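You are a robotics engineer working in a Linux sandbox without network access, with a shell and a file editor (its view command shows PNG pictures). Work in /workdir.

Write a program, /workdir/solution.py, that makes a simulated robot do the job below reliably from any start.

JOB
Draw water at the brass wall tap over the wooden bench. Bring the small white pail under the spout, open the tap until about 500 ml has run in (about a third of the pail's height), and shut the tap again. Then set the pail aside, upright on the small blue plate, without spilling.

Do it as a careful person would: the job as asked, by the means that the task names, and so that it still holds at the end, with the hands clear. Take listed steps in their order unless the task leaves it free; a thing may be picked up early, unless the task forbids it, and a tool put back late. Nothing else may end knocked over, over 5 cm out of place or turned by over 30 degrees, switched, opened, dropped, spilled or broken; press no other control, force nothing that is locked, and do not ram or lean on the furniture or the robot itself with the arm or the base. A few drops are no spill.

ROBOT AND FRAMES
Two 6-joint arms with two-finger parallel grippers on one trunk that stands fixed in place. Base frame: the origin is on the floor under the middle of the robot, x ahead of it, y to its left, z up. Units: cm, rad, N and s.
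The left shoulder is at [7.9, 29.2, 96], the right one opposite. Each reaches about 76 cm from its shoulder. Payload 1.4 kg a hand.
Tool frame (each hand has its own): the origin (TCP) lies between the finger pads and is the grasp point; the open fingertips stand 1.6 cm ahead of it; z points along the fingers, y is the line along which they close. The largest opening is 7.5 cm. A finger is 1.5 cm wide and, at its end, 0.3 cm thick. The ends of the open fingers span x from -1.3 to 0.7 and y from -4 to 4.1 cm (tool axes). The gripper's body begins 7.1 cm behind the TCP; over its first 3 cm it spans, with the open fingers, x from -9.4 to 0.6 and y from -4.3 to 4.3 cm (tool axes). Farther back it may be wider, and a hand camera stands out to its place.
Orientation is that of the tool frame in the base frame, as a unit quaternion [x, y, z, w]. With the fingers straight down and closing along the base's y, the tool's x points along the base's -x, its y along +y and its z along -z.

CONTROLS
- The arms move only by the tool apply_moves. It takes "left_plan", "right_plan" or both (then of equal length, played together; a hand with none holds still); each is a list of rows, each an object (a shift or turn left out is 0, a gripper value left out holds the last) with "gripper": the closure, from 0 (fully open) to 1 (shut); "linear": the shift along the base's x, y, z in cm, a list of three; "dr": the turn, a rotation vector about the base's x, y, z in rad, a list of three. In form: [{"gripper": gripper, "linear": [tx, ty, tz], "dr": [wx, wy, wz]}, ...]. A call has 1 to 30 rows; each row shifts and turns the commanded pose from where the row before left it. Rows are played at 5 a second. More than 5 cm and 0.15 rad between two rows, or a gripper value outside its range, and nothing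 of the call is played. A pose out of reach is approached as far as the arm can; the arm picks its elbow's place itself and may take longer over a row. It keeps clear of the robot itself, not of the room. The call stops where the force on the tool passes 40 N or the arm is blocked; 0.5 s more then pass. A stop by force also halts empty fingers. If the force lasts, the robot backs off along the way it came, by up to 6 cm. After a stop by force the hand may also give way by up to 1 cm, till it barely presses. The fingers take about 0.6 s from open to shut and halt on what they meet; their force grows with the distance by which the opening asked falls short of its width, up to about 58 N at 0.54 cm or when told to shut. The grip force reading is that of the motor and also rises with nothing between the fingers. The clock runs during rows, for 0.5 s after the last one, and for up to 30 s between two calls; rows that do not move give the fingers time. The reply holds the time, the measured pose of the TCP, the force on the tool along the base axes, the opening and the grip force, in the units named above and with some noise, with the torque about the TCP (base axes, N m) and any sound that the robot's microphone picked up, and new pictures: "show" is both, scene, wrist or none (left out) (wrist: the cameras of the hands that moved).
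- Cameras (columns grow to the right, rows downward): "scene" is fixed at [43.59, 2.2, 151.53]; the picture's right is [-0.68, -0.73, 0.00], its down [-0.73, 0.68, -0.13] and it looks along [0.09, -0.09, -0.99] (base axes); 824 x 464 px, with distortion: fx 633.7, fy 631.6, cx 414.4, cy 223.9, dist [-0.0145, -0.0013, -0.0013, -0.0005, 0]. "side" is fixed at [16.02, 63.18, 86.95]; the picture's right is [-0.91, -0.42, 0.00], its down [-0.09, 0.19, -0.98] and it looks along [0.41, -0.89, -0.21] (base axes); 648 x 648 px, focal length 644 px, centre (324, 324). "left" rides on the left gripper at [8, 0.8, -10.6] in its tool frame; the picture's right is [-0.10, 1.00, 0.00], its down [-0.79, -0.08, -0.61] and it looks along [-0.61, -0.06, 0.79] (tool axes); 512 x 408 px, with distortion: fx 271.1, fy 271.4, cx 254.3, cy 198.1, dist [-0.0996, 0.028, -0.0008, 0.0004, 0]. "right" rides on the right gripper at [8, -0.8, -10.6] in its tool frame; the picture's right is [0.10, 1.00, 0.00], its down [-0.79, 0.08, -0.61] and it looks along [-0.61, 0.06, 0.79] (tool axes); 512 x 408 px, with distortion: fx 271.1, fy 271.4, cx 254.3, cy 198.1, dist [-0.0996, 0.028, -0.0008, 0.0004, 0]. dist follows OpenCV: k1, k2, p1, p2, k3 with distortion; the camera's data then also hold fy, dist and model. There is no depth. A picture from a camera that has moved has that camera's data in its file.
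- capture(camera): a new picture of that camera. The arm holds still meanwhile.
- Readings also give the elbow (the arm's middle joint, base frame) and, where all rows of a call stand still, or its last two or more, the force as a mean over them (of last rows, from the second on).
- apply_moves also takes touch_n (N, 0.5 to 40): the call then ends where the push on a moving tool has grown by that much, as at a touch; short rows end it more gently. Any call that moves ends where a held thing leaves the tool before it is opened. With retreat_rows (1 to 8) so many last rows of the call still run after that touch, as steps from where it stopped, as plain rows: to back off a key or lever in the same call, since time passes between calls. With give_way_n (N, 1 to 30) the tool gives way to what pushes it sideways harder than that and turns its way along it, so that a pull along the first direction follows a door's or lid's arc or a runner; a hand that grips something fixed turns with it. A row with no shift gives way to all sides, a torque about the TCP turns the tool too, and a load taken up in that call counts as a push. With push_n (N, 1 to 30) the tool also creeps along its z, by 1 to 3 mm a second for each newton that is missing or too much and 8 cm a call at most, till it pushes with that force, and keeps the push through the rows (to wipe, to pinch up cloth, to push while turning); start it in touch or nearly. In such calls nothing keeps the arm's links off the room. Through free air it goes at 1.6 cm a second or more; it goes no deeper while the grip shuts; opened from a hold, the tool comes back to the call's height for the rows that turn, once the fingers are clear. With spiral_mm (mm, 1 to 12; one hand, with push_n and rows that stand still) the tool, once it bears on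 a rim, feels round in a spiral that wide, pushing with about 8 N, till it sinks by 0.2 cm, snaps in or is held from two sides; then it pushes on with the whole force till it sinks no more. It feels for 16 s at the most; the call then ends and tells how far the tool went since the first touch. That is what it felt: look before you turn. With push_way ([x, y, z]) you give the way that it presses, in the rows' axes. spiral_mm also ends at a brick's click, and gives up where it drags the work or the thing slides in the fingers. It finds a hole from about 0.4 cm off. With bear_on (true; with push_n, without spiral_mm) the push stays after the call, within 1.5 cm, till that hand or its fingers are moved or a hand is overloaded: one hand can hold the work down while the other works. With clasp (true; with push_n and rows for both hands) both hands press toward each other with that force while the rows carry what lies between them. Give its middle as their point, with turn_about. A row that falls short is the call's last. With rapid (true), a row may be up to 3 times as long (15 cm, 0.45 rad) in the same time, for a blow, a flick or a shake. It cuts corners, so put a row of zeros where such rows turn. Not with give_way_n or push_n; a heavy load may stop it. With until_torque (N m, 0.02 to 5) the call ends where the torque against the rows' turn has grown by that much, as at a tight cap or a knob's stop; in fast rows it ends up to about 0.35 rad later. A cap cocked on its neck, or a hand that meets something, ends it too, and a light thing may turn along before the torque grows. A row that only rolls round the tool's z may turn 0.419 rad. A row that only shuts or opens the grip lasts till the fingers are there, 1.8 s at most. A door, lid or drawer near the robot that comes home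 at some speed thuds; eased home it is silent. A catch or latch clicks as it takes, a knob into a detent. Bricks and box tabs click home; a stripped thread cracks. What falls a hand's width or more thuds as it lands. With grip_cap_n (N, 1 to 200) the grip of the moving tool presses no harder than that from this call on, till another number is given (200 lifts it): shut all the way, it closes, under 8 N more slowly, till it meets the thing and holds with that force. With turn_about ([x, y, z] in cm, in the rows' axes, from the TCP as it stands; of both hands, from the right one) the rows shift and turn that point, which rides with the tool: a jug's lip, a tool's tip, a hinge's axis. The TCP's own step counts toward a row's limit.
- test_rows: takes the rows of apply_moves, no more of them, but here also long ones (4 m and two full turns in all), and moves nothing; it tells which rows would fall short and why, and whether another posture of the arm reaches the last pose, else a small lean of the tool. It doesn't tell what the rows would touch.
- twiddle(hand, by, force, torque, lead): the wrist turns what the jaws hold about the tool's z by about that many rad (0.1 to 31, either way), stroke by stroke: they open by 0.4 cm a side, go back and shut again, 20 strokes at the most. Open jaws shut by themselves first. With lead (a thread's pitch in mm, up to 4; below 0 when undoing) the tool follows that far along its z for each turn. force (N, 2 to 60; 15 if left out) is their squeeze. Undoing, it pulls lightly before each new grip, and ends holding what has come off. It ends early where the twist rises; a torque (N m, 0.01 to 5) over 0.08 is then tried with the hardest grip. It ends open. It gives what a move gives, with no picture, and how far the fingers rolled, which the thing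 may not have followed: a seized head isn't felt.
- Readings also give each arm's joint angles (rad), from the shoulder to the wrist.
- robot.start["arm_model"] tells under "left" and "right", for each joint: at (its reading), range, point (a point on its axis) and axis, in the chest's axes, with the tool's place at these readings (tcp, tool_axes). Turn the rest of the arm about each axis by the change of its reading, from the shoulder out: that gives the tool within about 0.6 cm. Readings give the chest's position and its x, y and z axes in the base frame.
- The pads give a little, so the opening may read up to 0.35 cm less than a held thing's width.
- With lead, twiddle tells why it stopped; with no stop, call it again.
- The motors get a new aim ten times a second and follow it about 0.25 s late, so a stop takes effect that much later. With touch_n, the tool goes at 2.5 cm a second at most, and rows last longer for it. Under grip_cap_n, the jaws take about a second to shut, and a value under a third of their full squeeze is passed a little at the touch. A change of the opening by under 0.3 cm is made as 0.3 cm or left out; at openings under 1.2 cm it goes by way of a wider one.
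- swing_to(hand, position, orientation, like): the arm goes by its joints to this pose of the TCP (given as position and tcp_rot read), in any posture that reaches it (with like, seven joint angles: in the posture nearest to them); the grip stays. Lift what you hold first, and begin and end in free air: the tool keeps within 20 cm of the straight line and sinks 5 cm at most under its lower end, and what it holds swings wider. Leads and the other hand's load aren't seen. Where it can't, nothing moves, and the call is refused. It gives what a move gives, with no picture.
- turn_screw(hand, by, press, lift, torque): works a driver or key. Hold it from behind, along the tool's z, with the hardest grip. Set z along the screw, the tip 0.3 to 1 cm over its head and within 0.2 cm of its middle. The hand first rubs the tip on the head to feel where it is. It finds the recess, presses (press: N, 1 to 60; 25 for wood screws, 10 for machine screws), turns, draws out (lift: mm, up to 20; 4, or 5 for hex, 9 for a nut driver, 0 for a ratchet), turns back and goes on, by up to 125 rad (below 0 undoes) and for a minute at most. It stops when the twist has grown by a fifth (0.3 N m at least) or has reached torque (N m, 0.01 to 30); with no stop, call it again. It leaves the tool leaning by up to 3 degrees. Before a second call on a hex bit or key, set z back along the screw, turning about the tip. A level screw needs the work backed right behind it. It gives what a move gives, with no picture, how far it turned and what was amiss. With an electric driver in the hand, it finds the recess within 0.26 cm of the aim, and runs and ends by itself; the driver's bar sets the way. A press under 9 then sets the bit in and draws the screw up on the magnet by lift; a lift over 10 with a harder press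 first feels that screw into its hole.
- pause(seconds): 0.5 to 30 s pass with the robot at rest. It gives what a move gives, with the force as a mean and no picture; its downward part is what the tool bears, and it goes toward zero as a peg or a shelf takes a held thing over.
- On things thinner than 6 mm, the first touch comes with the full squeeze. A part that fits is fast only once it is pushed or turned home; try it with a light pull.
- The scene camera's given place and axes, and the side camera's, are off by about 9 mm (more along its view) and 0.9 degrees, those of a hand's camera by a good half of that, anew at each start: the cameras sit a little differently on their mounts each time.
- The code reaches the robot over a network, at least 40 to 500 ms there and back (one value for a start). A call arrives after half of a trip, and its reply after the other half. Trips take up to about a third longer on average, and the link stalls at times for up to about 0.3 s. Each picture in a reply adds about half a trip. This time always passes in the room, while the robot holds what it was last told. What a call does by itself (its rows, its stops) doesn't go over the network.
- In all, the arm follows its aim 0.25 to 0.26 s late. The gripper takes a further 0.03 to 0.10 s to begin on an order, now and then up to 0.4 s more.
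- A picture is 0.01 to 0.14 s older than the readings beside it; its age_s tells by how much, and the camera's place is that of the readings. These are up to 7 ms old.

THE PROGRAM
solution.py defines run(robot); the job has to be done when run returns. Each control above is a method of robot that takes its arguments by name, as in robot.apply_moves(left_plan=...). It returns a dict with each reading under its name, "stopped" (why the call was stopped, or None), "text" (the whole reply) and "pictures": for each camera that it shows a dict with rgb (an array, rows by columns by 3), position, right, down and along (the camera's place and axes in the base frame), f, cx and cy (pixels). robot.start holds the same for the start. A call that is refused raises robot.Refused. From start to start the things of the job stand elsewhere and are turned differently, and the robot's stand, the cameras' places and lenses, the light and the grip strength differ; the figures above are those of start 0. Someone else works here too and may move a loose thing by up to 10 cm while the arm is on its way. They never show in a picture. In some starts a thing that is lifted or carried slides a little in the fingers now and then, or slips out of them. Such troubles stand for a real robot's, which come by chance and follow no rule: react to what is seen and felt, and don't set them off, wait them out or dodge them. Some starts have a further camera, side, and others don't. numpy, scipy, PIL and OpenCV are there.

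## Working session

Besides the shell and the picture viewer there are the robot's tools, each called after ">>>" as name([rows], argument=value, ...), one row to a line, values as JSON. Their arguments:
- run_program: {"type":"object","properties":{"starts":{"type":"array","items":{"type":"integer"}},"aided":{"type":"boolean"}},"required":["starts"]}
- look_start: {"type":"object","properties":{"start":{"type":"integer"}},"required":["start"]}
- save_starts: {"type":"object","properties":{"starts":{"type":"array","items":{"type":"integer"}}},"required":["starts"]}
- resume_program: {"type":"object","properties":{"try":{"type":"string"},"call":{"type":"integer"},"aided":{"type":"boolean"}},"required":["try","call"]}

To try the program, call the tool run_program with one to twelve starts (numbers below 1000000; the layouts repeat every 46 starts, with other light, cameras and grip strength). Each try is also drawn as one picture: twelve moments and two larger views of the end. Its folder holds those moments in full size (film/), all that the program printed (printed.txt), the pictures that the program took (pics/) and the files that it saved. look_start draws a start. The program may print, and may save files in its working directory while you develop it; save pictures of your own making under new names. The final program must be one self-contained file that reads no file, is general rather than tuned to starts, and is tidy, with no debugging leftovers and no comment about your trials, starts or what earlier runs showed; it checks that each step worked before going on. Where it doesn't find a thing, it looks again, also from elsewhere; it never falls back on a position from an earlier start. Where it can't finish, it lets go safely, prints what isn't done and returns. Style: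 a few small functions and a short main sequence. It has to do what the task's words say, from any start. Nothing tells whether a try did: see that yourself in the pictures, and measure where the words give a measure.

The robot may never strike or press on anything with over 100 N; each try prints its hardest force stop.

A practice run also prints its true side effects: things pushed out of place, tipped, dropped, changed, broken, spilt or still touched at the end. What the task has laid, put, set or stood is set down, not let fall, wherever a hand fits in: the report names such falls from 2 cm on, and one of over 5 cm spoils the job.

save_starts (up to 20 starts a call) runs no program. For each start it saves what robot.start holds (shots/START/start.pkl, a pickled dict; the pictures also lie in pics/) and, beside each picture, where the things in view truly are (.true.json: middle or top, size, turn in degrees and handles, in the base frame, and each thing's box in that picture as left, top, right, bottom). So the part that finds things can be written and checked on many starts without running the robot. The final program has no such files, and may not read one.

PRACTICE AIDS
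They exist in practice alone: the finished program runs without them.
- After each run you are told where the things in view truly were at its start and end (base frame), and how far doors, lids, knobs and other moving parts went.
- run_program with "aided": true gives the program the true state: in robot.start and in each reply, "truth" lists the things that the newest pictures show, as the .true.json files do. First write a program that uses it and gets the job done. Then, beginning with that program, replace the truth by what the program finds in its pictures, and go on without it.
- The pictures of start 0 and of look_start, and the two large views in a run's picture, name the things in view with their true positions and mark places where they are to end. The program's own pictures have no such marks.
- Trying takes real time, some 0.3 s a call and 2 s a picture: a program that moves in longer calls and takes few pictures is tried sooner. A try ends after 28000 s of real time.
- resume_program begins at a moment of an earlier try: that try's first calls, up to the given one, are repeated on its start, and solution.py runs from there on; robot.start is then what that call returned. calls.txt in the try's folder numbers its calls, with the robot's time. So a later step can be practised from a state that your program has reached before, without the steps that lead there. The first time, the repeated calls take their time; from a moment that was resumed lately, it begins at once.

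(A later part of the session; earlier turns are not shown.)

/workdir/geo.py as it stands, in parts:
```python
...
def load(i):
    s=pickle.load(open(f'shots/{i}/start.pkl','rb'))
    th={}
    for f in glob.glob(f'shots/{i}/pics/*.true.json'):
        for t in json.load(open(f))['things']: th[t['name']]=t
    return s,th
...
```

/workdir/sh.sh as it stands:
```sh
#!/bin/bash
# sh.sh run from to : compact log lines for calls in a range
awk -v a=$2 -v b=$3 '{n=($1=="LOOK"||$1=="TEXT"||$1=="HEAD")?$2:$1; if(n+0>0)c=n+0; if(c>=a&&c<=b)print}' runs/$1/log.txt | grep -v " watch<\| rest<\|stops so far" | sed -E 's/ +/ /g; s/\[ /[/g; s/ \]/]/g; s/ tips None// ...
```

```bash
cd /workdir && ./sh.sh 043_start4 132 260 230
```

```text
 132 r t227.6 work_tap<fill<work to [66.55 -0.59 73.37] err [0.14 -0.08 0.] [-1.7 -0.5 0.6] F [4.2, 3.9, -0.4] w 1.04 el 1.031 ht -0/69 lag [-0.1 -0.2 -0.7 0.8 0.8 0.2] 
 133 r grip 4.5 -> 4.52 0.0
 134 r t231.0 let_go<work_tap<fill<w to [60.99 -0.52 79.13] err [-0.1 -0.5 -1.53] [-0.5 1.6 0.] F [4.7, 3.0, -2.5] w 4.52 el 1.457 ht -0/67 lag [0. 0.3 1. 0.5 -1.2 0.4] 
 135 r t232.3 let_go<work_tap<fill<w to [60.99 -0.52 79.13] err [-0.02 -0.08 -0.02] [0.3 0. -0.1] F [4.8, 2.1, -3.8] w 4.52 el 1.468 ht 0/68 lag [0. 0.4 1. 0.1 -1.2 0.5] 
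 136 r grip 7.5 -> 7.52 0.0
LOOK 138 right t237.7 check_shut<fill<work {'tap': 0.84, 'plate': 0.35, 'pail': 0.7} fix [-0.02 0.27 1.34] [-0.38 -1.56 -2.84]
 head 1.1 (true -0.0) plate [62.61 6.02] true [63.1, 6.4, 46.2] pail [62.49 1.29 55.27] lean 12.4 true [62.5, 1.4, 55.0] 11
LEVEL head 1.1
LOOK 139 right t239.2 measure<fill<work {'tap': 0.85, 'plate': 0.35, 'pail': 0.7} fix [-0.06 0.26 1.41] [-0.4 -1.59 -2.83]
 head 0.0 (true -0.0) plate [62.6 6.05] true [63.1, 6.4, 46.2] pail [62.43 1.24 55.36] lean 12.4 true [62.5, 1.4, 55.0] 11
LEVEL 12.5 s, timed 290, gauge 292 (0.097) False
 140 l t241.1 hold<fill to [65.16 8.14 59.55] err [-0.56 0.28 -1.07] [1.4 0.8 0.2] F [3.2, -1.5, -5.8] w 0.64 el 1.115 ht -18/65 lag [-0.1 -0.2 -1.4 4.9 9.3 -2.6] 
 141 l t242.4 hold<fill to [65.16 8.14 59.55] err [-0.56 0.27 -1.1] [0.7 1.1 0.1] F [1.7, -0.3, -5.7] w 0.64 el 1.114 ht -18/65 lag [0.4 -0.5 -0.3 4.2 8.1 -2.8] 
 142 l t243.7 hold<fill to [65.16 8.14 59.55] err [-0.54 0.23 -1.09] [0.5 1.5 0.2] F [1.3, -0.7, -7.6] w 0.64 el 1.11 ht -18/65 lag [1. -0.7 0.7 3.8 6.6 -3.1] 
 143 l t245.8 relax<hold<fill to [63.85 8.36 55.94] err [0.59 -0.04 2.43] [-6.8 -9.3 2.5] F [-1.6, 1.9, 0.3] w 0.64 el 1.115 ht -18/64 lag [-0.6 0. -2.4 6.8 9.3 -2.5] 
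LEVEL held up 143 hold<fill<work
LOOK 144 right t246.8 hold<fill<work {'tap': 0.84, 'plate': 0.34, 'pail': 0.67} fix [-0.07 0.25 1.42] [-0.39 -1.58 -2.84]
 head 0.0 (true -0.0) plate [62.58 6.04] true [63.1, 6.4, 46.2] pail [62.24 1.11 55.53] lean 12.9 true [62.4, 1.5, 55.0] 11
 145 r grip 4.5 -> 4.48 0.0
 146 r t251.8 grasp_tap<work_tap<fil to [59.98 -0.51 74.25] err [-0.04 -0.22 0.06] [0.2 0.8 0.3] F [-4.0, -2.8, 3.7] w 4.48 el 1.527 ht 2/70 lag [0. 0.4 -0.5 -0.7 -0.5 0.3] 
LOOK 147 right t252.7 grasp_tap<work_tap<fill<work {'tap': 0.8} fix [-0.34 0.32 0.66] [3.69 -3.67 -3.25] tips [-0.72 -0.48 -0.11]
 head 0.0 (true -0.0) 
 148 r t254.3 grasp_tap<work_tap<fil to [63.25 -0.6 74.05] err [0.07 0.42 0.22] [0.3 -0.8 -0.4] F [-8.4, -5.5, 4.3] w 4.48 el 1.29 ht 2/69 lag [-0. -0.1 -0.7 -1. 0.3 0.7] 
LOOK 149 right t255.2 grasp_tap<work_tap<fill<work {'tap': 0.77} fix [-0.16 0.6 0.93] [2.98 -3.04 -3.39] tips [-0.71 -0.43 -0.12]
 head 0.0 (true -0.0) 
 150 r t257.1 grasp_tap<work_tap<fil to [66.7 -0.85 73.47] err [0.11 0.22 0.1] [0.1 -0. 0.] F [-6.7, -3.5, 4.3] w 4.48 el 1.068 ht 2/69 lag [-0.2 -0.3 -0.8 -1.1 0.4 0.9] 
 151 r grip 0 -> 1.0 49.8
 152 r t261.3 work_tap<fill<work to [67.37 -2.42 73.57] err [-0.18 0.1 0.11] [0.2 -0.2 -0.8] F [-6.4, -1.1, 3.5] w 1.0 el 1.227 ht 33/69 lag [-0. -0.3 -0.9 -1.4 0.1 1.9] 
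 HEAD 153 262.2 31.3
 157 r t270.8 work_tap<fill<work to [66.87 0.82 73.57] err [-0.09 -1.07 -0.04] [-3.5 1.3 1.] F [-14.1, -10.9, 7.7] w 1.12 el 0.915 ht -4/68 lag [-0.1 0.9 -0.8 2.6 -0.7 0.1] 
 158 r t272.1 work_tap<fill<work to [66.86 -0.61 73.57] err [0.02 -0.07 0.05] [-2.3 -0.2 0.9] F [3.0, 3.9, 1.1] w 1.0 el 1.028 ht 0/69 lag [-0.2 -0.1 -0.9 1.3 0.8 0.2] 
 159 r grip 4.5 -> 4.52 0.0
 160 r t275.5 let_go<work_tap<fill<w to [61.08 -0.35 79.22] err [-0.32 -0.45 -1.55] [-0.6 1.6 0.1] F [5.2, 2.3, -2.7] w 4.52 el 1.47 ht 1/67 lag [0.2 0.2 0.9 0.2 -1.2 0.2] 
 161 r t276.8 let_go<work_tap<fill<w to [61.08 -0.35 79.22] err [-0.09 -0.19 -0.3] [-0. 0.2 -0.2] F [3.6, 2.0, -2.7] w 4.52 el 1.47 ht 0/69 lag [0.3 0.4 1.2 0.3 -1.4 0.4] 
 162 r grip 7.5 -> 7.52 0.1
LOOK 164 right t282.2 check_shut<fill<work {'tap': 0.9, 'plate': 0.33, 'pail': 0.68} fix [-0.01 0.3 1.29] [-0.37 -1.57 -2.86]
 head 1.1 (true -0.0) plate [62.64 6.08] true [63.0, 6.4, 46.3] pail [62.43 1.26 55.27] lean 13.2 true [62.4, 1.6, 54.9] 11
LEVEL head 1.1
 165 l t284.3 hold<fill to [64.12 8.65 58.93] err [-0.19 0.25 -0.56] [0. -0.5 0.1] F [8.7, -3.2, -11.0] w 0.64 el 1.155 ht -15/62 lag [-0.4 -0.3 -1.8 6. 10.3 -2.7] 
 166 l t285.6 hold<fill to [64.12 8.65 58.93] err [-0.25 0.29 -0.45] [0.5 0.5 0.3] F [6.2, -2.3, -10.2] w 0.64 el 1.157 ht -14/61 lag [-0.1 -0.6 -1.3 5.4 9.8 -3.] 
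 167 l t287.1 hold<fill to [63.84 8.85 58.96] err [-0.31 0.14 -0.35] [0.7 0.4 -0.3] F [3.2, -0.2, -5.7] w 0.64 el 1.161 ht -12/58 lag [0.2 -0.8 -1. 4.3 9.6 -2.6] 
 168 l t288.6 hold<fill to [63.55 9.03 58.97] err [-0.28 0.19 -0.3] [0.5 -0.1 -0.1] F [3.1, -0.4, -7.6] w 0.64 el 1.152 ht -9/56 lag [0.5 -0.9 -0.7 3.3 9.9 -2.3] 
 169 l t290.2 hold<fill to [63.27 9.2 59.18] err [-0.23 0.06 -0.3] [0.1 0.4 -0.2] F [0.8, 1.0, -5.2] w 0.64 el 1.121 ht -6/52 lag [0.7 -1. -0.4 2.7 9.7 -2.] 
LOOK 170 right t291.1 hold<fill<work {'tap': 0.82, 'plate': 0.29, 'pail': 0.71} fix [0.08 0.35 1.21] [-0.36 -1.55 -2.85]
 head 0.0 (true -0.0) pail [60.71 2.93 54.94] lean 2.7 true [61.2, 2.9, 54.5] 2
LOOK 171 right t292.5 measure<fill<work {'tap': 0.81, 'plate': 0.28, 'pail': 0.68} fix [-0.02 0.33 1.32] [-0.38 -1.57 -2.84]
 head 0.0 (true -0.0) pail [60.59 2.97 55.03] lean 3.0 true [61.2, 2.9, 54.5] 2
LEVEL 21.5 s, timed 499, gauge 0 (0.029) True
LOOK 173 right t296.1 measure<fill<work {'tap': 0.83, 'plate': 0.24, 'pail': 0.66} fix [-0.5 -0.94 1.16] [0.11 -1.72 -2.76]
 head 0.0 (true -0.0) pail [61.1 2.35 55.02] lean 2.1 true [61.2, 2.9, 54.5] 2
LEVEL 21.5 s, timed 499, gauge 562 (0.054) True
 174 l t298.5 hold<carry to [62.93 9.64 59.12] err [-0.05 -0.23 0.13] [-1.1 0.1 0.] F [0.2, 0.1, -5.6] w 0.64 el 1.086 ht -4/49 lag [0.8 -0.7 -0.5 3.6 9.7 -1.8] 
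 175 l t300.2 hold<carry to [62.86 10.02 59.42] err [0.15 -0.62 0.32] [-1.5 -0.6 -0.7] F [-0.2, -0.2, -6.7] w 0.64 el 1.025 ht -2/47 lag [0.6 -0.1 -0.8 5.1 10.3 -0.6] 
 176 l t301.5 hold<carry to [62.86 10.02 59.42] err [0.22 -0.45 0.4] [-0.7 -0.4 -0.5] F [-2.1, 1.0, -3.8] w 0.64 el 1.012 ht -1/47 lag [0.4 0.3 -1.2 5.7 10.8 0.1] 
 177 l t302.8 hold<carry to [62.86 10.02 59.42] err [0.21 -0.32 0.41] [-0.3 -0.4 -0.2] F [2.9, -0.7, -5.2] w 0.64 el 1.014 ht -1/47 lag [0.2 0.6 -1.7 5.9 11.2 0.4] 
 178 l t304.6 hold<carry to [62.8 10.37 59.73] err [0.12 0.58 0.21] [1.1 -0.5 0.4] F [-6.8, 2.7, -0.1] w 0.64 el 0.948 ht 5/44 lag [0.1 0.1 -1.9 4.7 11.6 0.5] 
 179 l t306.0 hold<carry to [62.8 10.37 59.73] err [0.13 0.43 0.28] [1.3 -0. 0.5] F [-5.4, 2.8, -0.7] w 0.64 el 0.93 ht 5/44 lag [-0.1 -0.4 -2.2 3.5 11.6 -0.1] 
 180 l t307.6 hold<carry to [62.76 10.7 59.96] err [0.19 0.06 0.3] [-0.5 -0.1 -0.2] F [-10.9, 5.9, 2.7] w 0.64 el 0.827 ht 6/42 lag [-0.3 -0.4 -2.5 4.1 11.7 0.3] 
 181 l t309.3 hold<carry to [62.74 11.01 60.2] err [0.33 -0.4 0.2] [-1.1 -0.3 -0.2] F [-1.4, 1.0, -2.0] w 0.64 el 0.63 ht 10/39 lag [-0.6 -0. -2.7 5.2 12. 1.] 
LOOK 183 right t312.1 hold<carry<serve<work {'tap': 0.83, 'plate': 0.3, 'pail': 0.64} fix [-0.65 -0.32 1.68] [-0.32 -1.55 -2.87]
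 head 0.0 (true -0.0) pail [58.66 5.57 55.16] lean 20.5 true [59.8, 5.9, 54.6] 21
 184 l t314.2 hold<carry to [64.04 10.31 60.52] err [-0.37 -0.02 0.12] [-0.1 0.9 -0.4] F [2.6, 0.3, -2.1] w 0.64 el 0.595 ht 11/42 lag [-0.4 0.1 -3. 5.4 11.3 1.9] 
LOOK 185 right t315.2 hold<carry<serve<work {'tap': 0.81, 'plate': 0.29, 'pail': 0.61} fix [-0.72 -0.35 1.76] [-0.33 -1.55 -2.87]
 head 0.0 (true -0.0) pail [59.28 5.62 55.35] lean 19.9 true [60.2, 6.0, 54.6] 21
 186 l t317.3 hold<carry to [64.19 10.87 59.98] err [-0.16 -0.19 0.29] [0.5 0.1 -0.2] F [-8.9, 3.2, 3.5] w 0.64 el 0.698 ht 10/44 lag [-0.3 0.3 -3.2 4.7 11.2 2.1] 
 187 l t318.8 hold<carry to [64.71 11.45 59.33] err [0.49 -0.31 0.4] [-0.4 -0.7 -0.6] F [-12.6, 5.0, 7.0] w 0.64 el 0.724 ht 7/47 lag [-0.7 0.6 -3.6 4.8 12.1 2.6] 
 188 l t320.1 hold<carry to [64.71 11.45 59.33] err [0.39 -0.27 0.42] [-0.5 -0.7 -0.4] F [1.3, -0.5, 0.2] w 0.64 el 0.744 ht 7/47 lag [-1.1 0.9 -4.1 5.2 12.9 3.] 
 189 l t321.4 hold<carry to [64.71 11.45 59.33] err [0.4 -0.18 0.33] [-0.6 -0.5 0.3] F [-7.3, 3.4, 5.0] w 0.64 el 0.724 ht 8/47 lag [-1.5 1. -4.4 5.8 13.4 2.7] 
LOOK 190 right t322.3 hold<carry<serve<work {'tap': 0.77, 'plate': 0.53, 'pail': 0.59} fix [-0.2 -0.05 1.29] [-0.32 -1.54 -2.83]
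 head 0.0 (true -0.0) plate [62.85 5.22] true [63.4, 5.6, 46.2] pail [62.38 5.95 54.36] lean 12.9 true [62.8, 6.0, 53.9] 15
 191 l t324.5 hold<carry to [63.81 11.67 59.6] err [0.74 -0.28 0.03] [-1.9 -2.6 0.5] F [4.9, -1.2, -2.7] w 0.64 el 0.812 ht 8/48 lag [-2.3 1.3 -4.4 7.7 16. 2.5] 
 192 l t326.1 hold<carry to [63.81 11.67 59.6] err [0.4 -0.24 -0.03] [-0.9 -2. 1.] F [-0.3, 0.3, -0.8] w 0.64 el 0.806 ht 10/47 lag [-2.7 1.5 -4.4 8.6 17.8 1.7] 
 193 l t327.4 hold<carry to [63.81 11.67 59.6] err [0.18 0.07 0.03] [-0.2 -0.8 0.5] F [6.3, -3.2, -5.4] w 0.64 el 0.813 ht 10/46 lag [-2.9 1.5 -4.4 9.1 18.5 1.1] 
LOOK 194 right t328.3 hold<carry<serve<work {'tap': 0.75, 'plate': 0.47, 'pail': 0.61} fix [-0.33 -0.14 1.37] [-0.31 -1.53 -2.85]
 head 0.0 (true -0.0) plate [62.77 5.15] true [63.4, 5.6, 46.2] pail [61.35 6.01 54.7] lean 12.3 true [62.3, 6.2, 53.8] 13
 195 l t330.3 hold<carry to [64.28 12.51 59.43] err [-0.26 -0.68 0.19] [-1. 1.2 -0.6] F [1.2, -1.8, -1.7] w 0.64 el 0.806 ht 11/46 lag [-2.6 2.1 -4.6 10. 17.4 1.9] 
 196 l t331.6 hold<carry to [64.28 12.51 59.43] err [-0.2 -0.62 0.24] [-0.6 1.2 -1.1] F [-1.4, -0.6, 0.7] w 0.64 el 0.806 ht 10/46 lag [-2.4 2.8 -4.8 10.6 16.2 3.3] 
 197 l t332.9 hold<carry to [64.28 12.51 59.43] err [-0.13 -0.55 0.27] [-0.3 0.9 -1.2] F [-1.0, -3.2, 2.0] w 0.64 el 0.81 ht 10/47 lag [-2.3 3.3 -5.1 10.7 15.4 4.7] 
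 198 l t335.2 hold<carry to [64.58 13.26 59.26] err [0.19 -0.03 0.39] [-0.7 -2.2 -0.4] F [-2.3, -1.2, 1.8] w 0.64 el 0.876 ht 12/51 lag [-2.2 2.8 -4.8 9.3 16. 5.1] slack 0.9
 199 l t337.5 hold<carry to [64.58 13.26 59.26] err [0.62 -0.08 0.49] [0.1 -0.9 -0.4] F [3.7, -4.0, 0.4] w 0.64 el 0.775 ht 13/50 lag [-2.8 3.1 -5.4 9.6 16.4 5.7] slack 0.8
 200 l t339.6 hold<carry to [64.58 13.26 59.26] err [0.17 0.19 0.23] [-0.8 -1.9 0.6] F [-7.1, 1.7, 4.1] w 0.64 el 0.862 ht 13/51 lag [-2.5 2.5 -4.9 9.1 16.5 4.3] slack 1.7
LOOK 201 right t340.6 hold<carry<serve<work {'tap': 0.77, 'plate': 0.59, 'pail': 0.65} fix [0.3 0.14 0.99] [-0.3 -1.53 -2.84]
 head 0.0 (true -0.0) plate [63.32 5.35] true [63.4, 5.6, 46.2] pail [63.25 7.94 54.3] lean 11.4 true [63.7, 7.9, 53.8] 12
 202 l t343.5 hold<carry to [64.36 13.25 59.61] err [0.35 -0.04 0.08] [-0.8 -0.8 0.7] F [-7.5, 1.9, 3.8] w 0.64 el 0.834 ht 14/51 lag [-3. 2.8 -5.3 10.1 17.8 4.4] slack 1.3
 203 l t346.0 hold<carry to [63.95 13.04 59.72] err [0.47 0.03 0.4] [-1.2 -2.9 0.8] F [7.5, -5.1, -5.9] w 0.64 el 0.88 ht 15/52 lag [-3.1 2.6 -5.4 10.4 19. 4.] slack 1.8
 204 l t348.5 hold<carry to [63.95 13.04 59.72] err [1.69 -0.37 1.98] [-2.2 -5.7 0.6] F [1.1, -1.0, -1.2] w 0.64 el 0.885 ht 14/55 lag [-4.5 2.7 -6.7 11.7 22. 3.4] slack 2.5
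 205 l t351.4 hold<carry to [63.95 13.04 59.72] err [-1.07 0.71 -1.52] [3. 3.8 -0.3] F [7.1, -4.0, -6.8] w 0.64 el 0.761 ht 19/47 lag [-3.2 2.1 -5.1 10. 18.4 3.9] slack 2.7
 206 l t354.0 relax<hold<carry to [61.7 15.99 54.37] err [2.67 -2.23 5.99] [-6.9 -15.8 -5.5] F [-2.4, -1.5, 6.6] w 0.64 el 0.836 ht 17/50 lag [-2.7 2.2 -6. 6.9 15.8 5.5] 
LEVEL held up 206 hold<carry<serve<wor
LOOK 207 right t354.9 hold<carry<serve<work {'tap': 0.82, 'plate': 0.58, 'pail': 0.57} fix [0.39 0.22 0.97] [-0.3 -1.54 -2.83]
 head 0.0 (true -0.0) plate [63.45 5.41] true [63.5, 5.6, 46.2] pail [62.84 8.7 54.75] lean 15.3 true [63.2, 8.8, 54.1] 17
 208 l t357.6 hold<carry to [63.87 12.97 59.75] err [0.41 0.64 0.46] [-0.8 -2.7 0.4] F [-3.1, 1.0, 4.1] w 0.64 el 0.874 ht 16/51 lag [-2.7 1.4 -5.6 6.7 16.2 4.3] slack 1.0
 209 l t359.9 hold<carry to [63.87 12.97 59.75] err [0.74 0.16 0.89] [-0.7 -3. 0.9] F [3.7, -1.3, 0.7] w 0.6 el 0.822 ht 17/51 lag [-3.3 1.3 -6.2 7. 17.9 3.3] slack 1.3
 210 l t362.2 hold<carry to [63.87 12.97 59.75] err [2.03 -0.49 2.28] [-2.9 -7.3 0.9] F [2.0, -0.8, 0.2] w 0.6 el 0.855 ht 14/55 lag [-4.6 1.5 -7.3 8.7 21.8 2.2] slack 2.7
 211 l t364.7 relax<hold<carry to [61.7 15.99 54.37] err [2.26 -2.34 5.86] [-8.6 -19.3 -6.3] F [-1.9, -0.8, 1.3] w 0.6 el 0.993 ht 14/53 lag [-1.1 1.3 -3.7 6. 13.1 5.] slack 2.7
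LEVEL held up 211 hold<carry<serve<wor
LOOK 212 right t365.7 hold<carry<serve<work {'tap': 0.81, 'plate': 0.57, 'pail': 0.64} fix [0.11 0.13 1.16] [-0.3 -1.55 -2.83]
 head 0.0 (true -0.0) plate [63.27 5.33] true [63.5, 5.6, 46.2] pail [62.75 8.83 54.62] lean 16.2 true [63.2, 8.7, 54.1] 17
 213 l t368.8 hold<carry to [63.88 13.23 59.79] err [0.8 0.41 0.53] [1.2 1. 1.3] F [6.1, -3.5, 0.2] w 0.6 el 0.817 ht 16/50 lag [-2.9 1.8 -5.9 7. 17. 4.1] slack 0.5
 214 l t370.9 hold<carry to [63.88 13.23 59.79] err [0.35 0.51 0.33] [0.5 -1. 0.7] F [6.4, -3.3, -1.4] w 0.6 el 0.934 ht 14/51 lag [-2.7 1.1 -5.4 5.9 16.1 3.2] slack 1.6
 215 l t373.3 hold<carry to [63.88 13.23 59.79] err [0.17 0.47 0.29] [0.1 -1.6 0.5] F [5.4, -2.7, -0.3] w 0.6 el 0.97 ht 14/52 lag [-2.9 0.8 -5.7 5.9 17.1 2.6] slack 1.5
 216 l t375.8 hold<carry to [63.79 12.8 59.35] err [0.84 0.56 1.04] [-0. -3.7 1.1] F [-3.9, 1.7, 5.6] w 0.6 el 0.913 ht 14/51 lag [-3.5 0.4 -6.1 5.7 18.7 1.] slack 2.1
 217 l t378.3 hold<carry to [63.79 12.8 59.35] err [1.21 0.23 1.02] [-0.9 -3.7 1.3] F [-4.0, 3.4, 2.3] w 0.56 el 0.86 ht 13/51 lag [-4.3 0.2 -6.7 6.2 21.2 -0.] slack 2.7
 218 l t381.1 hold<carry to [63.79 12.8 59.35] err [-0.54 0.5 -1.41] [0.8 2.3 0.1] F [-0.5, 3.6, 0.0] w 0.56 el 0.784 ht 15/46 lag [-3.6 -0.3 -5.4 5.7 19. 0.1] slack 2.7
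 219 l t383.6 relax<hold<carry to [61.19 14.47 54.42] err [2.7 -1.29 5.57] [-6.8 -15.2 -3.6] F [5.1, -2.4, 1.7] w 0.56 el 0.946 ht 12/50 lag [-2.7 1.3 -5.6 6.8 15.2 3.6] 
LEVEL held up 219 hold<carry<serve<wor
LOOK 220 right t384.5 hold<carry<serve<work {'tap': 0.78, 'plate': 0.57, 'pail': 0.57} fix [0.44 0.26 0.94] [-0.28 -1.54 -2.84]
 head 0.0 (true -0.0) plate [63.59 5.37] true [63.5, 5.6, 46.2] pail [63.24 8.36 54.14] lean 14.0 true [63.1, 8.2, 54.0] 15
TROUBLE 384.5 the pail did not get to its place
 221 l t386.6 hold<carry to [64.16 11.86 59.84] err [0.13 0.66 0.4] [1.3 -0.5 0.3] F [-6.4, 3.6, 6.5] w 0.56 el 0.763 ht 16/48 lag [-2.8 0.7 -5.9 5.2 15.9 3.3] 
 222 l t388.8 hold<carry to [64.16 11.86 59.84] err [0.26 0.48 0.35] [0.8 -1. 0.5] F [-0.4, 1.9, 3.8] w 0.56 el 0.752 ht 15/49 lag [-2.9 0.2 -5.8 4.2 15.8 2.4] slack 0.5
 223 l t391.1 hold<carry to [64.16 11.86 59.84] err [0.06 0.46 0.28] [0.1 -1.5 0.8] F [-11.6, 7.4, 9.2] w 0.56 el 0.801 ht 15/49 lag [-2.7 -0.2 -5.7 3.9 16.3 1.4] slack 0.9
LOOK 224 right t392.0 hold<carry<serve<work {'tap': 0.82, 'plate': 0.57, 'pail': 0.62} fix [0.37 0.26 0.93] [-0.28 -1.54 -2.85]
 head 0.0 (true -0.0) plate [63.52 5.35] true [63.5, 5.6, 46.2] pail [62.99 7.56 54.87] lean 14.2 true [63.5, 7.7, 54.0] 16
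 225 l t394.8 hold<carry to [64.8 11.82 59.26] err [0.17 -0.4 -0.33] [-2.3 -2.8 0.2] F [-1.4, 3.2, -0.2] w 0.56 el 0.709 ht 12/50 lag [-2.8 0.3 -4.9 6. 17.8 1.] slack 1.5
 226 l t397.4 hold<carry to [64.8 11.82 59.26] err [-1.71 0.14 -2.58] [1.4 5.2 -0.6] F [9.5, -3.3, -8.5] w 0.56 el 0.447 ht 16/44 lag [-1.3 -0. -3.2 5.2 14.2 2.] slack 0.6
 227 l t399.1 hold<carry to [64.8 11.82 59.26] err [1.33 -1.14 1.39] [-2.1 -2. 0.1] F [3.1, 0.1, -2.1] w 0.56 el 0.524 ht 12/50 lag [-2.9 1.1 -5.1 7.5 18.2 1.9] 
 228 l t401.6 relax<hold<carry to [61.51 12.07 54.38] err [3.2 -0.67 6.38] [-6.4 -19. -1.6] F [-5.9, 2.2, 4.5] w 0.56 el 0.848 ht 12/51 lag [-2.4 0.4 -5.3 5.3 15.8 1.3] slack 1.4
LEVEL held up 228 hold<carry<serve<wor
LOOK 229 right t402.5 hold<carry<serve<work {'tap': 0.73, 'plate': 0.55, 'pail': 0.58} fix [-0.08 0.07 1.14] [-0.3 -1.53 -2.83]
 head 0.0 (true -0.0) plate [63.24 5.25] true [63.7, 5.6, 46.2] pail [62.45 6.57 54.61] lean 12.8 true [63.1, 6.8, 53.9] 14
 230 l t404.7 hold<carry to [64.97 12.06 59.4] err [-1.47 0.04 -1.99] [1.6 4.3 -0.6] F [6.5, -2.8, -3.6] w 0.56 el 0.421 ht 16/43 lag [-0.9 0.4 -3.5 4.5 12.5 3.2] 
 231 l t406.4 hold<carry to [64.97 12.06 59.4] err [0.77 -0.72 0.36] [-1.5 -2. 0.1] F [-4.7, 1.8, 3.1] w 0.56 el 0.534 ht 13/49 lag [-1.6 1.1 -3.9 5.5 14.6 3.] 
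 232 l t407.7 hold<carry to [64.97 12.06 59.4] err [0.57 -0.33 0.67] [-1.6 -2.4 0.4] F [-7.5, 3.1, 1.8] w 0.56 el 0.648 ht 13/49 lag [-2.2 1.4 -4.6 7.2 17. 2.7] 
LOOK 233 right t408.6 hold<carry<serve<work {'tap': 0.71, 'plate': 0.58, 'pail': 0.55} fix [0.02 0.11 1.13] [-0.29 -1.54 -2.83]
 head 0.0 (true -0.0) plate [63.33 5.31] true [63.7, 5.6, 46.2] pail [63.57 6.81 54.48] lean 13.1 true [63.9, 6.8, 53.9] 14
LOOK 235 right t412.1 serve<work {'tap': 0.55, 'plate': 0.62, 'pail': 0.7} fix [0.58 -0.06 0.85] [-0.28 -1.6 -2.79]
 head 0.0 (true -0.0) plate [63.68 5.39] true [63.7, 5.6, 46.2] pail [63.77 6.9 54.49] lean 14.0 true [63.9, 6.9, 53.9] 14
 236 l t414.3 hold<serve to [65.09 11.87 59.69] err [0.08 0.55 -0.04] [1.4 0.6 0.1] F [6.2, -3.4, -4.8] w 0.56 el 0.686 ht 12/47 lag [-1.9 0.7 -4.3 5.3 15.1 1.8] 
 237 l t416.0 hold<serve to [65.09 11.79 59.07] err [-0.03 0.88 0.18] [2. 0.8 0.3] F [6.8, -2.2, -3.2] w 0.52 el 0.737 ht 9/46 lag [-1.8 -0.2 -4.5 3.3 14.4 0.5] 
 238 l t417.3 hold<serve to [65.09 11.79 59.07] err [-0.05 0.54 0.] [0.8 0.6 0.5] F [1.3, 0.3, 1.0] w 0.52 el 0.737 ht 8/46 lag [-1.8 -0.8 -4.5 2.5 13.8 -0.4] 
 239 l t418.9 hold<serve to [65.08 11.67 58.56] err [-0.24 -0.3 -0.33] [-0.4 -0.2 0.4] F [-2.7, 2.1, 2.1] w 0.52 el 0.775 ht 3/46 lag [-1.5 -0.5 -4.1 3. 13.9 -1.9] 
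 240 l t420.4 hold<serve to [65.07 11.55 58.04] err [-0.28 -0.21 -0.35] [-0. 0.5 -0.3] F [0.0, 0.7, 0.6] w 0.52 el 0.784 ht -0/45 lag [-1.3 -0.2 -3.8 3.2 13.3 -2.3] 
LOOK 241 right t421.3 hold<serve<work {'tap': 0.56, 'plate': 0.66, 'pail': 0.63} fix [0.27 -0.16 0.98] [-0.27 -1.62 -2.78]
 head 0.0 (true -0.0) plate [63.43 5.32] true [63.7, 5.6, 46.2] pail [63.23 5.09 53.64] lean 3.0 true [63.8, 5.2, 53.0] 3
 242 l t423.5 hold<serve to [64.92 11.77 57.71] err [-0.3 0.05 -0.44] [0.3 0.5 -0.2] F [0.7, -0.5, -1.1] w 0.52 el 0.84 ht -3/46 lag [-0.9 -0.3 -3.3 2.9 12.7 -2.8] 
LOOK 243 right t424.4 hold<serve<work {'tap': 0.57, 'plate': 0.62, 'pail': 0.71} fix [0.46 -0.09 0.9] [-0.23 -1.61 -2.78]
 head 0.0 (true -0.0) plate [63.57 5.36] true [63.7, 5.6, 46.2] pail [63.21 5.29 53.37] lean 0.7 true [63.7, 5.4, 52.8] 1
 244 l t427.3 set_down<serve<work to [64.93 11.92 55.14] err [0.78 -0.45 1.85] [-0.4 -0. -0.7] F [-8.9, 4.2, 12.2] w 0.52 el 0.7 ht -4/46 lag [-1.7 0.2 -5.2 3.3 12.7 -2.2] 
 245 l t430.6 relax<set_down<serve<w to [65.71 11.47 56.99] err [-0.8 0.37 0.34] [-2.6 -8.1 1.5] F [4.1, -1.4, -6.8] w 0.56 el 1.016 ht -4/55 lag [0.8 -0.4 -0.3 2.6 8.1 -1.5] 
 246 l grip 4.5 -> 4.52 0.1
 247 l t434.0 let_go<set_down<serve< to [60.98 11.62 65.77] err [0.92 -0.18 1.18] [-0.5 -1.5 0.] F [4.9, -1.0, -3.9] w 4.52 el 1.566 ht -4/61 lag [-1.6 0.3 -3.4 4.4 13.9 -2.1] 
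 248 l t435.4 let_go<set_down<serve< to [60.98 11.62 65.77] err [0.27 -0.12 0.76] [-0.4 -0.9 -0.] F [1.0, 0.5, -2.1] w 4.52 el 1.587 ht -4/60 lag [-1.9 0.4 -4.1 4.8 14.9 -2.] 
 249 l grip 7.5 -> 7.52 0.1
LOOK 251 right t441.9 measure<inspect<work {'tap': 0.57, 'plate': 0.62, 'pail': 0.77} fix [0.51 -0.07 0.88] [-0.23 -1.6 -2.79]
 head 0.0 (true -0.0) plate [64.25 5.02] true [64.3, 5.3, 46.2] pail [64.53 5.24 52.74] lean 0.4 true [64.3, 5.1, 52.7] 0
LEVEL 21.5 s, timed 531, gauge 534 (0.059) True
LEVEL off 0.4 lean 0.4
About 533 ml drawn; the tap is shut; the pail stands on the plate.
```

```bash
cd /workdir && cat kin.py plan2.py && cat lay2.py | head -30 && python - <<'E'
import pickle
s=pickle.load(open('shots/0/start.pkl','rb'))
import pprint; pprint.pprint(s['arm_model']['left'])
E
```

```text
import numpy as np,pickle
from scipy.spatial.transform import Rotation as Rot
from scipy.optimize import least_squares
def fk(m,q,full=False):
    R=np.eye(3);t=np.zeros(3);pts=[]
    for a,p,q0,qi in zip(m['axis'],m['point'],m['at'],q):
        a=np.array(a);p=np.array(p); pts.append(R@p+t+[0,0,96])
        Rj=Rot.from_rotvec(a*(qi-q0)).as_matrix()
        t=R@(p-Rj@p)+t; R=R@Rj
    P=R@np.array(m['tcp'])+t+[0,0,96]; A=R@np.array(m['tool_axes']).T
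    return (P,A,pts) if full else (P,A)
def tool(heading,tilt,roll=0):
    base=np.diag([-1.,1,-1])
    return (Rot.from_euler('z',heading,degrees=True)*Rot.from_euler('y',-tilt,degrees=True)).as_matrix()@base@Rot.from_euler('z',roll,degrees=True).as_matrix()
def ik(m,P,A,q0=None):
    idx=[0,1,3,4,5,6]; rg=np.array(m['range'])[idx]
    q=np.array(m['at'] if q0 is None else q0,float)
    def f(x):
        q[idx]=x; p,a=fk(m,q); return np.r_[p-P,30*Rot.from_matrix(a@A.T).as_rotvec()]
    r=least_squares(f,np.clip(q[idx],rg[:,0]+1e-3,rg[:,1]-1e-3),bounds=(rg[:,0],rg[:,1]))
    q[idx]=r.x; return q,np.linalg.norm(r.fun)
if __name__=='__main__':
    s=pickle.load(open('shots/0/start.pkl','rb')); M=s['arm_model']
    np.set_printoptions(precision=2,suppress=True,linewidth=150)
    m=M['right']
    for e in (0.035,0.2,0.4,0.6,0.8,1.0):
        q=np.array(m['at']);q[3]=e; P,A,pts=fk(m,q,True); print(e,np.linalg.norm(pts[4]-pts[1]))
    for side in('right','left'):
      for T in [(69.1,5),(69.1,0),(64.1,5),(64.1,-5),(59.1,5),(59.1,-5)]:
        for tilt in (45,60,70,80,90):
            o=f'{side} {T} tilt {tilt}: '
            for h in ((0,15,30,45,60) if side=='right' else (-45,-30,-15,0,15,30)):
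                P=np.array([T[0]-3*np.cos(np.radians(h)),T[1]-3*np.sin(np.radians(h)),74.4])
                q,e=ik(M[side],P,tool(h,tilt)); o+=f' h{h}: {"%.2f"%q[3] if e<0.05 else "X%.1f"%e}'
            print(o)

import pickle,sys,numpy as np,kin
import sol_dev; from sol_dev import *
np.set_printoptions(precision=1,suppress=True,linewidth=200)
st=pickle.load(open('shots/0/start.pkl','rb')); M=st['arm_model']
class R: start=st
L=pickle.load(open('L.pkl','rb'))
PINCH=frame((1.7, 6.3, -2.4), (-5.7, 0, 0)) @ aim((0,0,0), 0, 58)
def elbow(T,side='left'):
    q,e=kin.ik(M[side],T[:3,3],T[:3,:3],[0.5,1.6,0,1.2,-0.6,1.57,0.1]); return q[3] if e<0.05 else -e
g=np.array([(x,y,z,1) for x in np.linspace(-9.4,0.6,11) for y in np.linspace(-4.3,4.3,9) for z in (-7.1,-8.5,-10.1)]+[(x*(-z+1.6)/8.7,y,z,1) for x in np.linspace(-9.4,0.6,6) for y in (-1.5,1.5) for z in np.linspace(-7,1.6,8)])
from scipy.spatial import cKDTree
tt=cKDTree(np.vstack(tap_parts())[:,:3]); RIM=cylinder((0,0,0),(0,0,0),RIM_RADIUS,True)
if len(sys.argv)>3: sol_dev.LEAN0,sol_dev.LEAN1,sol_dev.ROOM=map(float,sys.argv[1:4])
only=sys.argv[4:]
for n,pail,plate,tap in L:
    if only and str(n) not in only: continue
    j=Job(R); j.tap.state[:2]=tap; j.plate.state[:2]=plate; h=j.left; P=[]; W=[]
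    cur=[j.carried(h,j.before_spout(14))]; j.pail.state[:3]=cur[0][:3,3]; h.read=lambda:cur[0]; h.load=np.eye(4)
    def go(p,**k):
        w=change(cur[0],p); P.extend(changed(cur[0],w*a) for a in (0.33,0.67,1)); cur[0]=p; j.pail.state[:3]=p[:3,3]; return 0
    h.go=go; j.see=lambda *a:W.append(cur[0])
    j.carry(h,j.before_spout(10)); j.carry(h,j.before_spout(3.5)); j.hold(lambda:frame((0,0,1.6))@j.standing(h,j.before_spout(3.2),-14,1),0); n1=len(P); j.seconds=20; j.hold(lambda:j.carried(h,j.before_spout(3.5)),0)
    if norm(plate-j.spout())>10: j.carry(h,j.before_spout(10))
    j.carry(h,plate)
    def sp(p):
        r=(RIM@p.T)[:,:3]; return np.hypot(norm(r[:,:2]-j.spout(),axis=1),np.maximum(62.25-r[:,2],0)).min()-1.25
    S=[sp(p) for p in P]; H=[j.height(p,0.01)+0.15 for p in P]
    el=[elbow(changed(p@PINCH,np.array([0.5,0,0,2,4,-1.7]))) for p in W]
    cl=[tt.query((g@(p@PINCH).T)[:,:3]-j.tap.at)[0].min() for p in P]
    w=plate-j.spout()
    print('%2d'%n,tap,'d%.1f'%norm(w),'spout %.1f %.1f base %.1f %.1f'%(min(S[:n1]),min(S[n1:]),min(H[:n1]),min(H[n1:])),'el %.2f'%min(el),'clr %.1f'%min(cl),'strides',(len(P)-n1)//3,[int(round(np.degrees(np.arccos(min(1,p[2,2]))))) for p in W])
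    if len(only)==1:
        for p,a,b in zip(P,S,H): print('  gap %.1f lean %.0f z %.1f spout %.1f base %.1f'%(norm(p[:2,3]-j.spout()),np.degrees(np.arccos(min(1,p[2,2]))),p[2,3],a,b))
import json,glob,numpy as np
rows=[]
for s in range(46):
    T={}
    for f in glob.glob(f'shots/{s}/pics/*.true.json'):
        d=json.load(open(f)); d=d if isinstance(d,list) else d.get('things',d)
        for t in d: T[t['name']]=t
    try:
        g=lambda n: np.array((T[n].get('centre') or T[n].get('middle'))[:2])
        tap=g('tap head'); sp=tap+(-4.9,0); pl=g('side plate')-sp
        rows.append((np.linalg.norm(pl),s,tap,pl,g('small berry pail')))
    except Exception as e: print(s,'?',e,list(T))
for d,s,tap,pl,pa in sorted(rows,key=lambda r:r[0]): print('%2d d%.1f tap %s plate %s pail %s'%(s,d,tap,pl.round(1),pa))
{'at': [0.38764, 0.41277, 0.0, 1.61321, 1.11439, 1.57499, 0.38694],
 'axis': [[0.0, 0.0, -1.0],
          [0.378, 0.9258, 0.0],
          [0.0, 0.0, 0.0],
          [0.378, 0.9258, 0.0],
          [0.378, 0.9258, 0.0],
          [0.9258, -0.378, 0.0013],
          [-0.0027, -0.0034, 1.0]],
 'point': [[6.0, 30.0, -4.09],
           [7.85, 29.24, 0.0],
           [7.85, 29.24, 0.0],
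           [17.65, 25.24, 24.18],
           [40.47, 15.93, 18.8],
           [44.14, 14.43, 11.41],
           [40.49, 15.94, 7.87]],
 'range': [[-2.58309, 3.01942],
           [-1.53589, 2.05949],
           [0.0, 0.0],
           [0.03491, 3.05433],
           [-1.53589, 1.53589],
           [0.03491, 3.10669],
           [-2.05949, 2.05949]],
 'slides': [False, False, False, False, False, False, False],
 'tcp': [36.13, 15.98, -5.24],
 'tool_axes': [[-1.0, 0.0007, -0.0027],
               [0.0007, 1.0, 0.0034],
               [0.0027, 0.0034, -1.0]]}
```

```bash
cd /workdir && python lay2.py; python kin.py | head -6; cat p1.py p2.py > sol_dev.py; python plan2.py 28 20 1.95 0 4 41 3 44 19 21 16 34 33; python plan2.py 28 20 1.95 41
```

```text
13 ? 'tap head' ['small berry pail', 'side plate', 'shower heat control']
15 ? 'tap head' ['small berry pail', 'side plate', 'shower flow control']
22 ? 'tap head' ['small berry pail', 'side plate', 'shower heat control']
25 ? 'tap head' ['small berry pail', 'side plate', 'shower flow control']
40 ? 'tap head' ['small berry pail', 'side plate', 'shower flow control']
 0 d4.7 tap [69.1  0. ] plate [-3.3  3.4] pail [ 51.9 -19. ]
 5 d5.4 tap [64.1  0. ] plate [-4.3  3.2] pail [ 39.8 -26.3]
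24 d6.5 tap [64.1  0. ] plate [-5.5  3.4] pail [ 53.  -22.4]
18 d6.8 tap [64.1  5. ] plate [-6.5  2. ] pail [ 45.8 -17.2]
36 d7.7 tap [59.1  0. ] plate [-6.9 -3.5] pail [ 34.9 -33.6]
29 d7.9 tap [59.1  0. ] plate [-7.7 -1.8] pail [ 37.9 -26.2]
 4 d9.7 tap [69.1  0. ] plate [-5.7  7.9] pail [ 58.1 -20.8]
14 d9.8 tap [64.1  5. ] plate [-9.2  3.4] pail [ 44.6 -20.7]
10 d10.1 tap [64.1  0. ] plate [-8.8  5. ] pail [ 53.1 -33.3]
32 d10.2 tap [59.1  0. ] plate [-8.2  6. ] pail [ 45.8 -22.8]
31 d10.5 tap [64.1  5. ] plate [-7.5  7.3] pail [ 53.9 -11.4]
33 d10.6 tap [64.1 -5. ] plate [-8.1  6.8] pail [ 45.4 -39.5]
34 d12.1 tap [64.1 -5. ] plate [-11.3   4.4] pail [ 50.3 -22.6]
28 d13.0 tap [64.1  0. ] plate [-12.9   1.9] pail [ 40.1 -19.6]
 6 d13.6 tap [64.1  5. ] plate [-11.8   6.8] pail [ 51.3 -20.3]
45 d13.6 tap [59.1  0. ] plate [-13.   -4.1] pail [ 32.1 -33. ]
42 d14.0 tap [64.1  5. ] plate [-6.  12.7] pail [ 42.6 -17. ]
38 d14.3 tap [59.1  0. ] plate [-11.1   9. ] pail [ 38.  -40.5]
20 d14.4 tap [59.1  0. ] plate [-11.1   9.1] pail [ 47.9 -23.4]
44 d14.4 tap [69.1  5. ] plate [-11.2   9.1] pail [59.  -7.3]
41 d14.4 tap [69.1  0. ] plate [-10.5   9.9] pail [ 54.5 -32.8]
30 d14.9 tap [59.1 -5. ] plate [-14.9   1.1] pail [ 35.9 -34.6]
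 2 d15.1 tap [59.1 -5. ] plate [-11.6   9.6] pail [ 45.6 -20.1]
23 d15.3 tap [64.1  0. ] plate [-13.3   7.6] pail [ 48.4 -13.9]
11 d15.8 tap [64.1  0. ] plate [-15.5  -3.1] pail [ 38.9 -25.2]
43 d17.2 tap [64.1  0. ] plate [-12.9  11.4] pail [ 38.6 -12. ]
 7 d17.4 tap [59.1  5. ] plate [-16.9  -4.3] pail [ 47.3 -28.4]
37 d17.5 tap [64.1 -5. ] plate [-12.7  12.1] pail [ 49.7 -19.8]
 9 d17.8 tap [64.1  5. ] plate [-13.7  11.4] pail [ 41.7 -17.6]
 8 d18.2 tap [64.1  5. ] plate [-10.6  14.8] pail [ 43.2 -20.5]
16 d18.3 tap [69.1  5. ] plate [-17.9   4. ] pail [ 60.9 -20. ]
27 d18.7 tap [64.1  0. ] plate [-16.2   9.3] pail [ 44.6 -24.1]
26 d19.1 tap [64.1 -5. ] plate [-17.    8.6] pail [ 55.  -26.1]
 3 d20.5 tap [69.1  0. ] plate [-20.1   4.1] pail [ 44.9 -15.1]
19 d20.6 tap [69.1  0. ] plate [-14.2  14.9] pail [ 55.8 -29.4]
39 d21.4 tap [64.1  0. ] plate [-17.4  12.5] pail [ 54.  -23.2]
17 d23.2 tap [59.1  5. ] plate [-18.6  13.8] pail [ 46.3 -12.6]
 1 d24.2 tap [59.1  0. ] plate [-11.2  21.5] pail [ 42.1 -13.6]
12 d24.6 tap [64.1  5. ] plate [-16.   18.7] pail [44.9 -7.3]
21 d25.0 tap [69.1  0. ] plate [-19.1  16.2] pail [ 51.3 -10.2]
35 d27.8 tap [64.1  0. ] plate [-20.4  18.9] pail [ 48.2 -22.9]
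0.035 51.35486196234979
0.2 51.61513225264699
0.4 51.46016415853312
0.6 50.79131042586908
0.8 49.615264639151754
1.0 47.943797592061095
 0 [69.1  0. ] d4.7 spout 1.2 1.8 base 1.0 1.0 el 0.87 clr 4.5 strides 8 [12, 20, 16, 14, 0, 14, 0, 11, 14]
 3 [69.1  0. ] d20.5 spout 1.0 0.9 base 1.0 1.0 el 0.97 clr 5.1 strides 19 [12, 20, 16, 0, 0, 14, 0, 0, 16, 20, 12]
 4 [69.1  0. ] d9.7 spout 1.2 1.2 base 1.1 1.0 el 0.69 clr 4.1 strides 14 [12, 20, 20, 20, 0, 14, 0, 20, 17, 14, 13]
16 [69.1  5. ] d18.3 spout 1.1 1.1 base 1.1 1.1 el 0.98 clr 4.2 strides 21 [14, 23, 22, 18, 0, 14, 0, 18, 22, 23, 14]
19 [69.1  0. ] d20.6 spout 1.2 1.2 base 1.2 1.2 el 0.92 clr 4.7 strides 18 [12, 16, 13, 11, 0, 14, 0, 11, 13, 16, 12]
21 [69.1  0. ] d25.0 spout 1.2 1.2 base 1.0 1.0 el 0.98 clr 5.1 strides 19 [12, 10, 0, 0, 0, 14, 0, 0, 0, 10, 12]
33 [64.1 -5. ] d10.6 spout 1.2 1.2 base 1.0 1.0 el 0.92 clr 3.8 strides 15 [14, 15, 18, 21, 0, 14, 0, 21, 18, 15, 14, 11]
34 [64.1 -5. ] d12.1 spout 0.9 0.8 base 0.8 0.6 el 0.89 clr 3.6 strides 18 [14, 23, 23, 23, 0, 14, 0, 23, 23, 23, 14]
41 [69.1  0. ] d14.4 spout 0.7 0.4 base 0.5 0.5 el 0.70 clr 4.1 strides 16 [12, 20, 20, 20, 0, 14, 0, 20, 20, 20, 12]
44 [69.1  5. ] d14.4 spout 0.9 0.8 base 0.7 0.7 el 0.86 clr 3.6 strides 19 [14, 23, 23, 23, 0, 14, 0, 23, 23, 23, 14]
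41 [69.1  0. ] d14.4 spout 0.7 0.4 base 0.5 0.5 el 0.70 clr 4.1 strides 16 [12, 20, 20, 20, 0, 14, 0, 20, 20, 20, 12]
  gap 13.3 lean 2 z 63.8 spout 5.1 base 3.7
  gap 12.5 lean 3 z 64.0 spout 4.4 base 3.6
  gap 11.8 lean 5 z 64.1 spout 3.7 base 3.4
  gap 11.2 lean 7 z 63.8 spout 3.1 base 2.9
  gap 10.6 lean 10 z 63.5 spout 2.5 base 2.5
  gap 10.0 lean 12 z 63.2 spout 2.0 base 2.1
  gap 9.2 lean 15 z 63.0 spout 1.5 base 1.8
  gap 8.5 lean 17 z 62.8 spout 1.1 base 1.5
  gap 7.7 lean 20 z 62.6 spout 1.1 base 1.2
  gap 7.1 lean 20 z 62.7 spout 0.8 base 0.9
  gap 6.5 lean 20 z 62.7 spout 0.7 base 0.6
  gap 5.9 lean 20 z 62.7 spout 0.7 base 0.5
  gap 5.5 lean 20 z 62.6 spout 1.0 base 0.7
  gap 5.0 lean 20 z 62.6 spout 1.3 base 1.0
  gap 4.6 lean 20 z 62.5 spout 1.6 base 1.3
  gap 4.4 lean 18 z 62.5 spout 1.6 base 1.5
  gap 4.3 lean 16 z 62.5 spout 1.6 base 1.6
  gap 4.2 lean 13 z 62.5 spout 1.6 base 1.8
  gap 4.1 lean 11 z 62.5 spout 1.7 base 1.7
  gap 4.0 lean 9 z 62.5 spout 1.7 base 1.7
  gap 3.9 lean 7 z 62.5 spout 1.8 base 1.6
  gap 3.7 lean 4 z 62.5 spout 1.9 base 1.6
  gap 3.6 lean 2 z 62.5 spout 2.1 base 1.5
  gap 3.5 lean 0 z 62.5 spout 2.2 base 1.3
  gap 3.5 lean 2 z 62.7 spout 2.2 base 1.4
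  gap 3.4 lean 5 z 62.9 spout 2.2 base 1.5
  gap 3.4 lean 7 z 63.2 spout 2.3 base 1.5
  gap 3.3 lean 9 z 63.4 spout 2.3 base 1.6
  gap 3.2 lean 12 z 63.6 spout 2.3 base 1.6
  gap 3.2 lean 14 z 63.8 spout 2.3 base 4.0
  gap 3.2 lean 13 z 63.7 spout 2.3 base 1.7
  gap 3.3 lean 12 z 63.6 spout 2.3 base 1.6
  gap 3.3 lean 11 z 63.5 spout 2.3 base 1.6
  gap 3.3 lean 9 z 63.4 spout 2.3 base 1.6
  gap 3.3 lean 8 z 63.3 spout 2.3 base 1.6
  gap 3.4 lean 7 z 63.2 spout 2.3 base 1.5
  gap 3.4 lean 6 z 63.1 spout 2.3 base 1.5
  gap 3.4 lean 5 z 62.9 spout 2.2 base 1.5
  gap 3.4 lean 4 z 62.8 spout 2.2 base 1.5
  gap 3.4 lean 2 z 62.7 spout 2.2 base 1.4
  gap 3.5 lean 1 z 62.6 spout 2.2 base 1.4
  gap 3.5 lean 0 z 62.5 spout 2.2 base 1.3
  gap 3.6 lean 1 z 62.5 spout 2.1 base 1.4
  gap 3.6 lean 3 z 62.5 spout 2.0 base 1.5
  gap 3.7 lean 4 z 62.5 spout 2.0 base 1.5
  gap 3.8 lean 5 z 62.5 spout 1.9 base 1.7
  gap 3.9 lean 7 z 62.5 spout 1.8 base 1.6
  gap 3.9 lean 8 z 62.5 spout 1.8 base 1.6
  gap 4.0 lean 9 z 62.5 spout 1.7 base 1.8
  gap 4.1 lean 11 z 62.5 spout 1.7 base 1.7
  gap 4.1 lean 12 z 62.5 spout 1.6 base 1.7
  gap 4.2 lean 13 z 62.5 spout 1.6 base 1.8
  gap 4.3 lean 15 z 62.5 spout 1.6 base 1.7
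  gap 4.3 lean 16 z 62.5 spout 1.6 base 1.6
  gap 4.4 lean 17 z 62.5 spout 1.6 base 1.5
  gap 4.5 lean 19 z 62.5 spout 1.6 base 1.4
  gap 4.6 lean 20 z 62.5 spout 1.6 base 1.3
  gap 5.0 lean 20 z 62.6 spout 1.3 base 1.0
  gap 5.5 lean 20 z 62.6 spout 1.0 base 0.7
  gap 5.9 lean 20 z 62.7 spout 0.7 base 0.5
  gap 6.2 lean 20 z 62.8 spout 0.6 base 0.6
  gap 6.5 lean 20 z 62.9 spout 0.4 base 0.8
  gap 6.8 lean 20 z 63.0 spout 0.4 base 1.1
  gap 7.1 lean 20 z 62.9 spout 0.6 base 1.1
  gap 7.4 lean 20 z 62.8 spout 0.8 base 1.2
  gap 7.7 lean 20 z 62.6 spout 1.1 base 1.2
  gap 8.1 lean 19 z 62.7 spout 1.1 base 1.4
  gap 8.5 lean 17 z 62.8 spout 1.1 base 1.5
  gap 8.8 lean 16 z 62.9 spout 1.3 base 1.6
  gap 9.2 lean 15 z 63.0 spout 1.5 base 1.8
  gap 9.6 lean 13 z 63.1 spout 1.7 base 2.0
  gap 10.0 lean 12 z 63.2 spout 2.0 base 2.1
  gap 10.7 lean 9 z 63.5 spout 2.6 base 2.6
  gap 11.3 lean 7 z 63.8 spout 3.2 base 3.1
  gap 12.0 lean 4 z 64.2 spout 3.9 base 3.6
  gap 12.8 lean 3 z 63.8 spout 4.7 base 3.6
  gap 13.6 lean 1 z 63.5 spout 5.5 base 3.7
  gap 14.4 lean 0 z 63.2 spout 6.3 base 3.5
```

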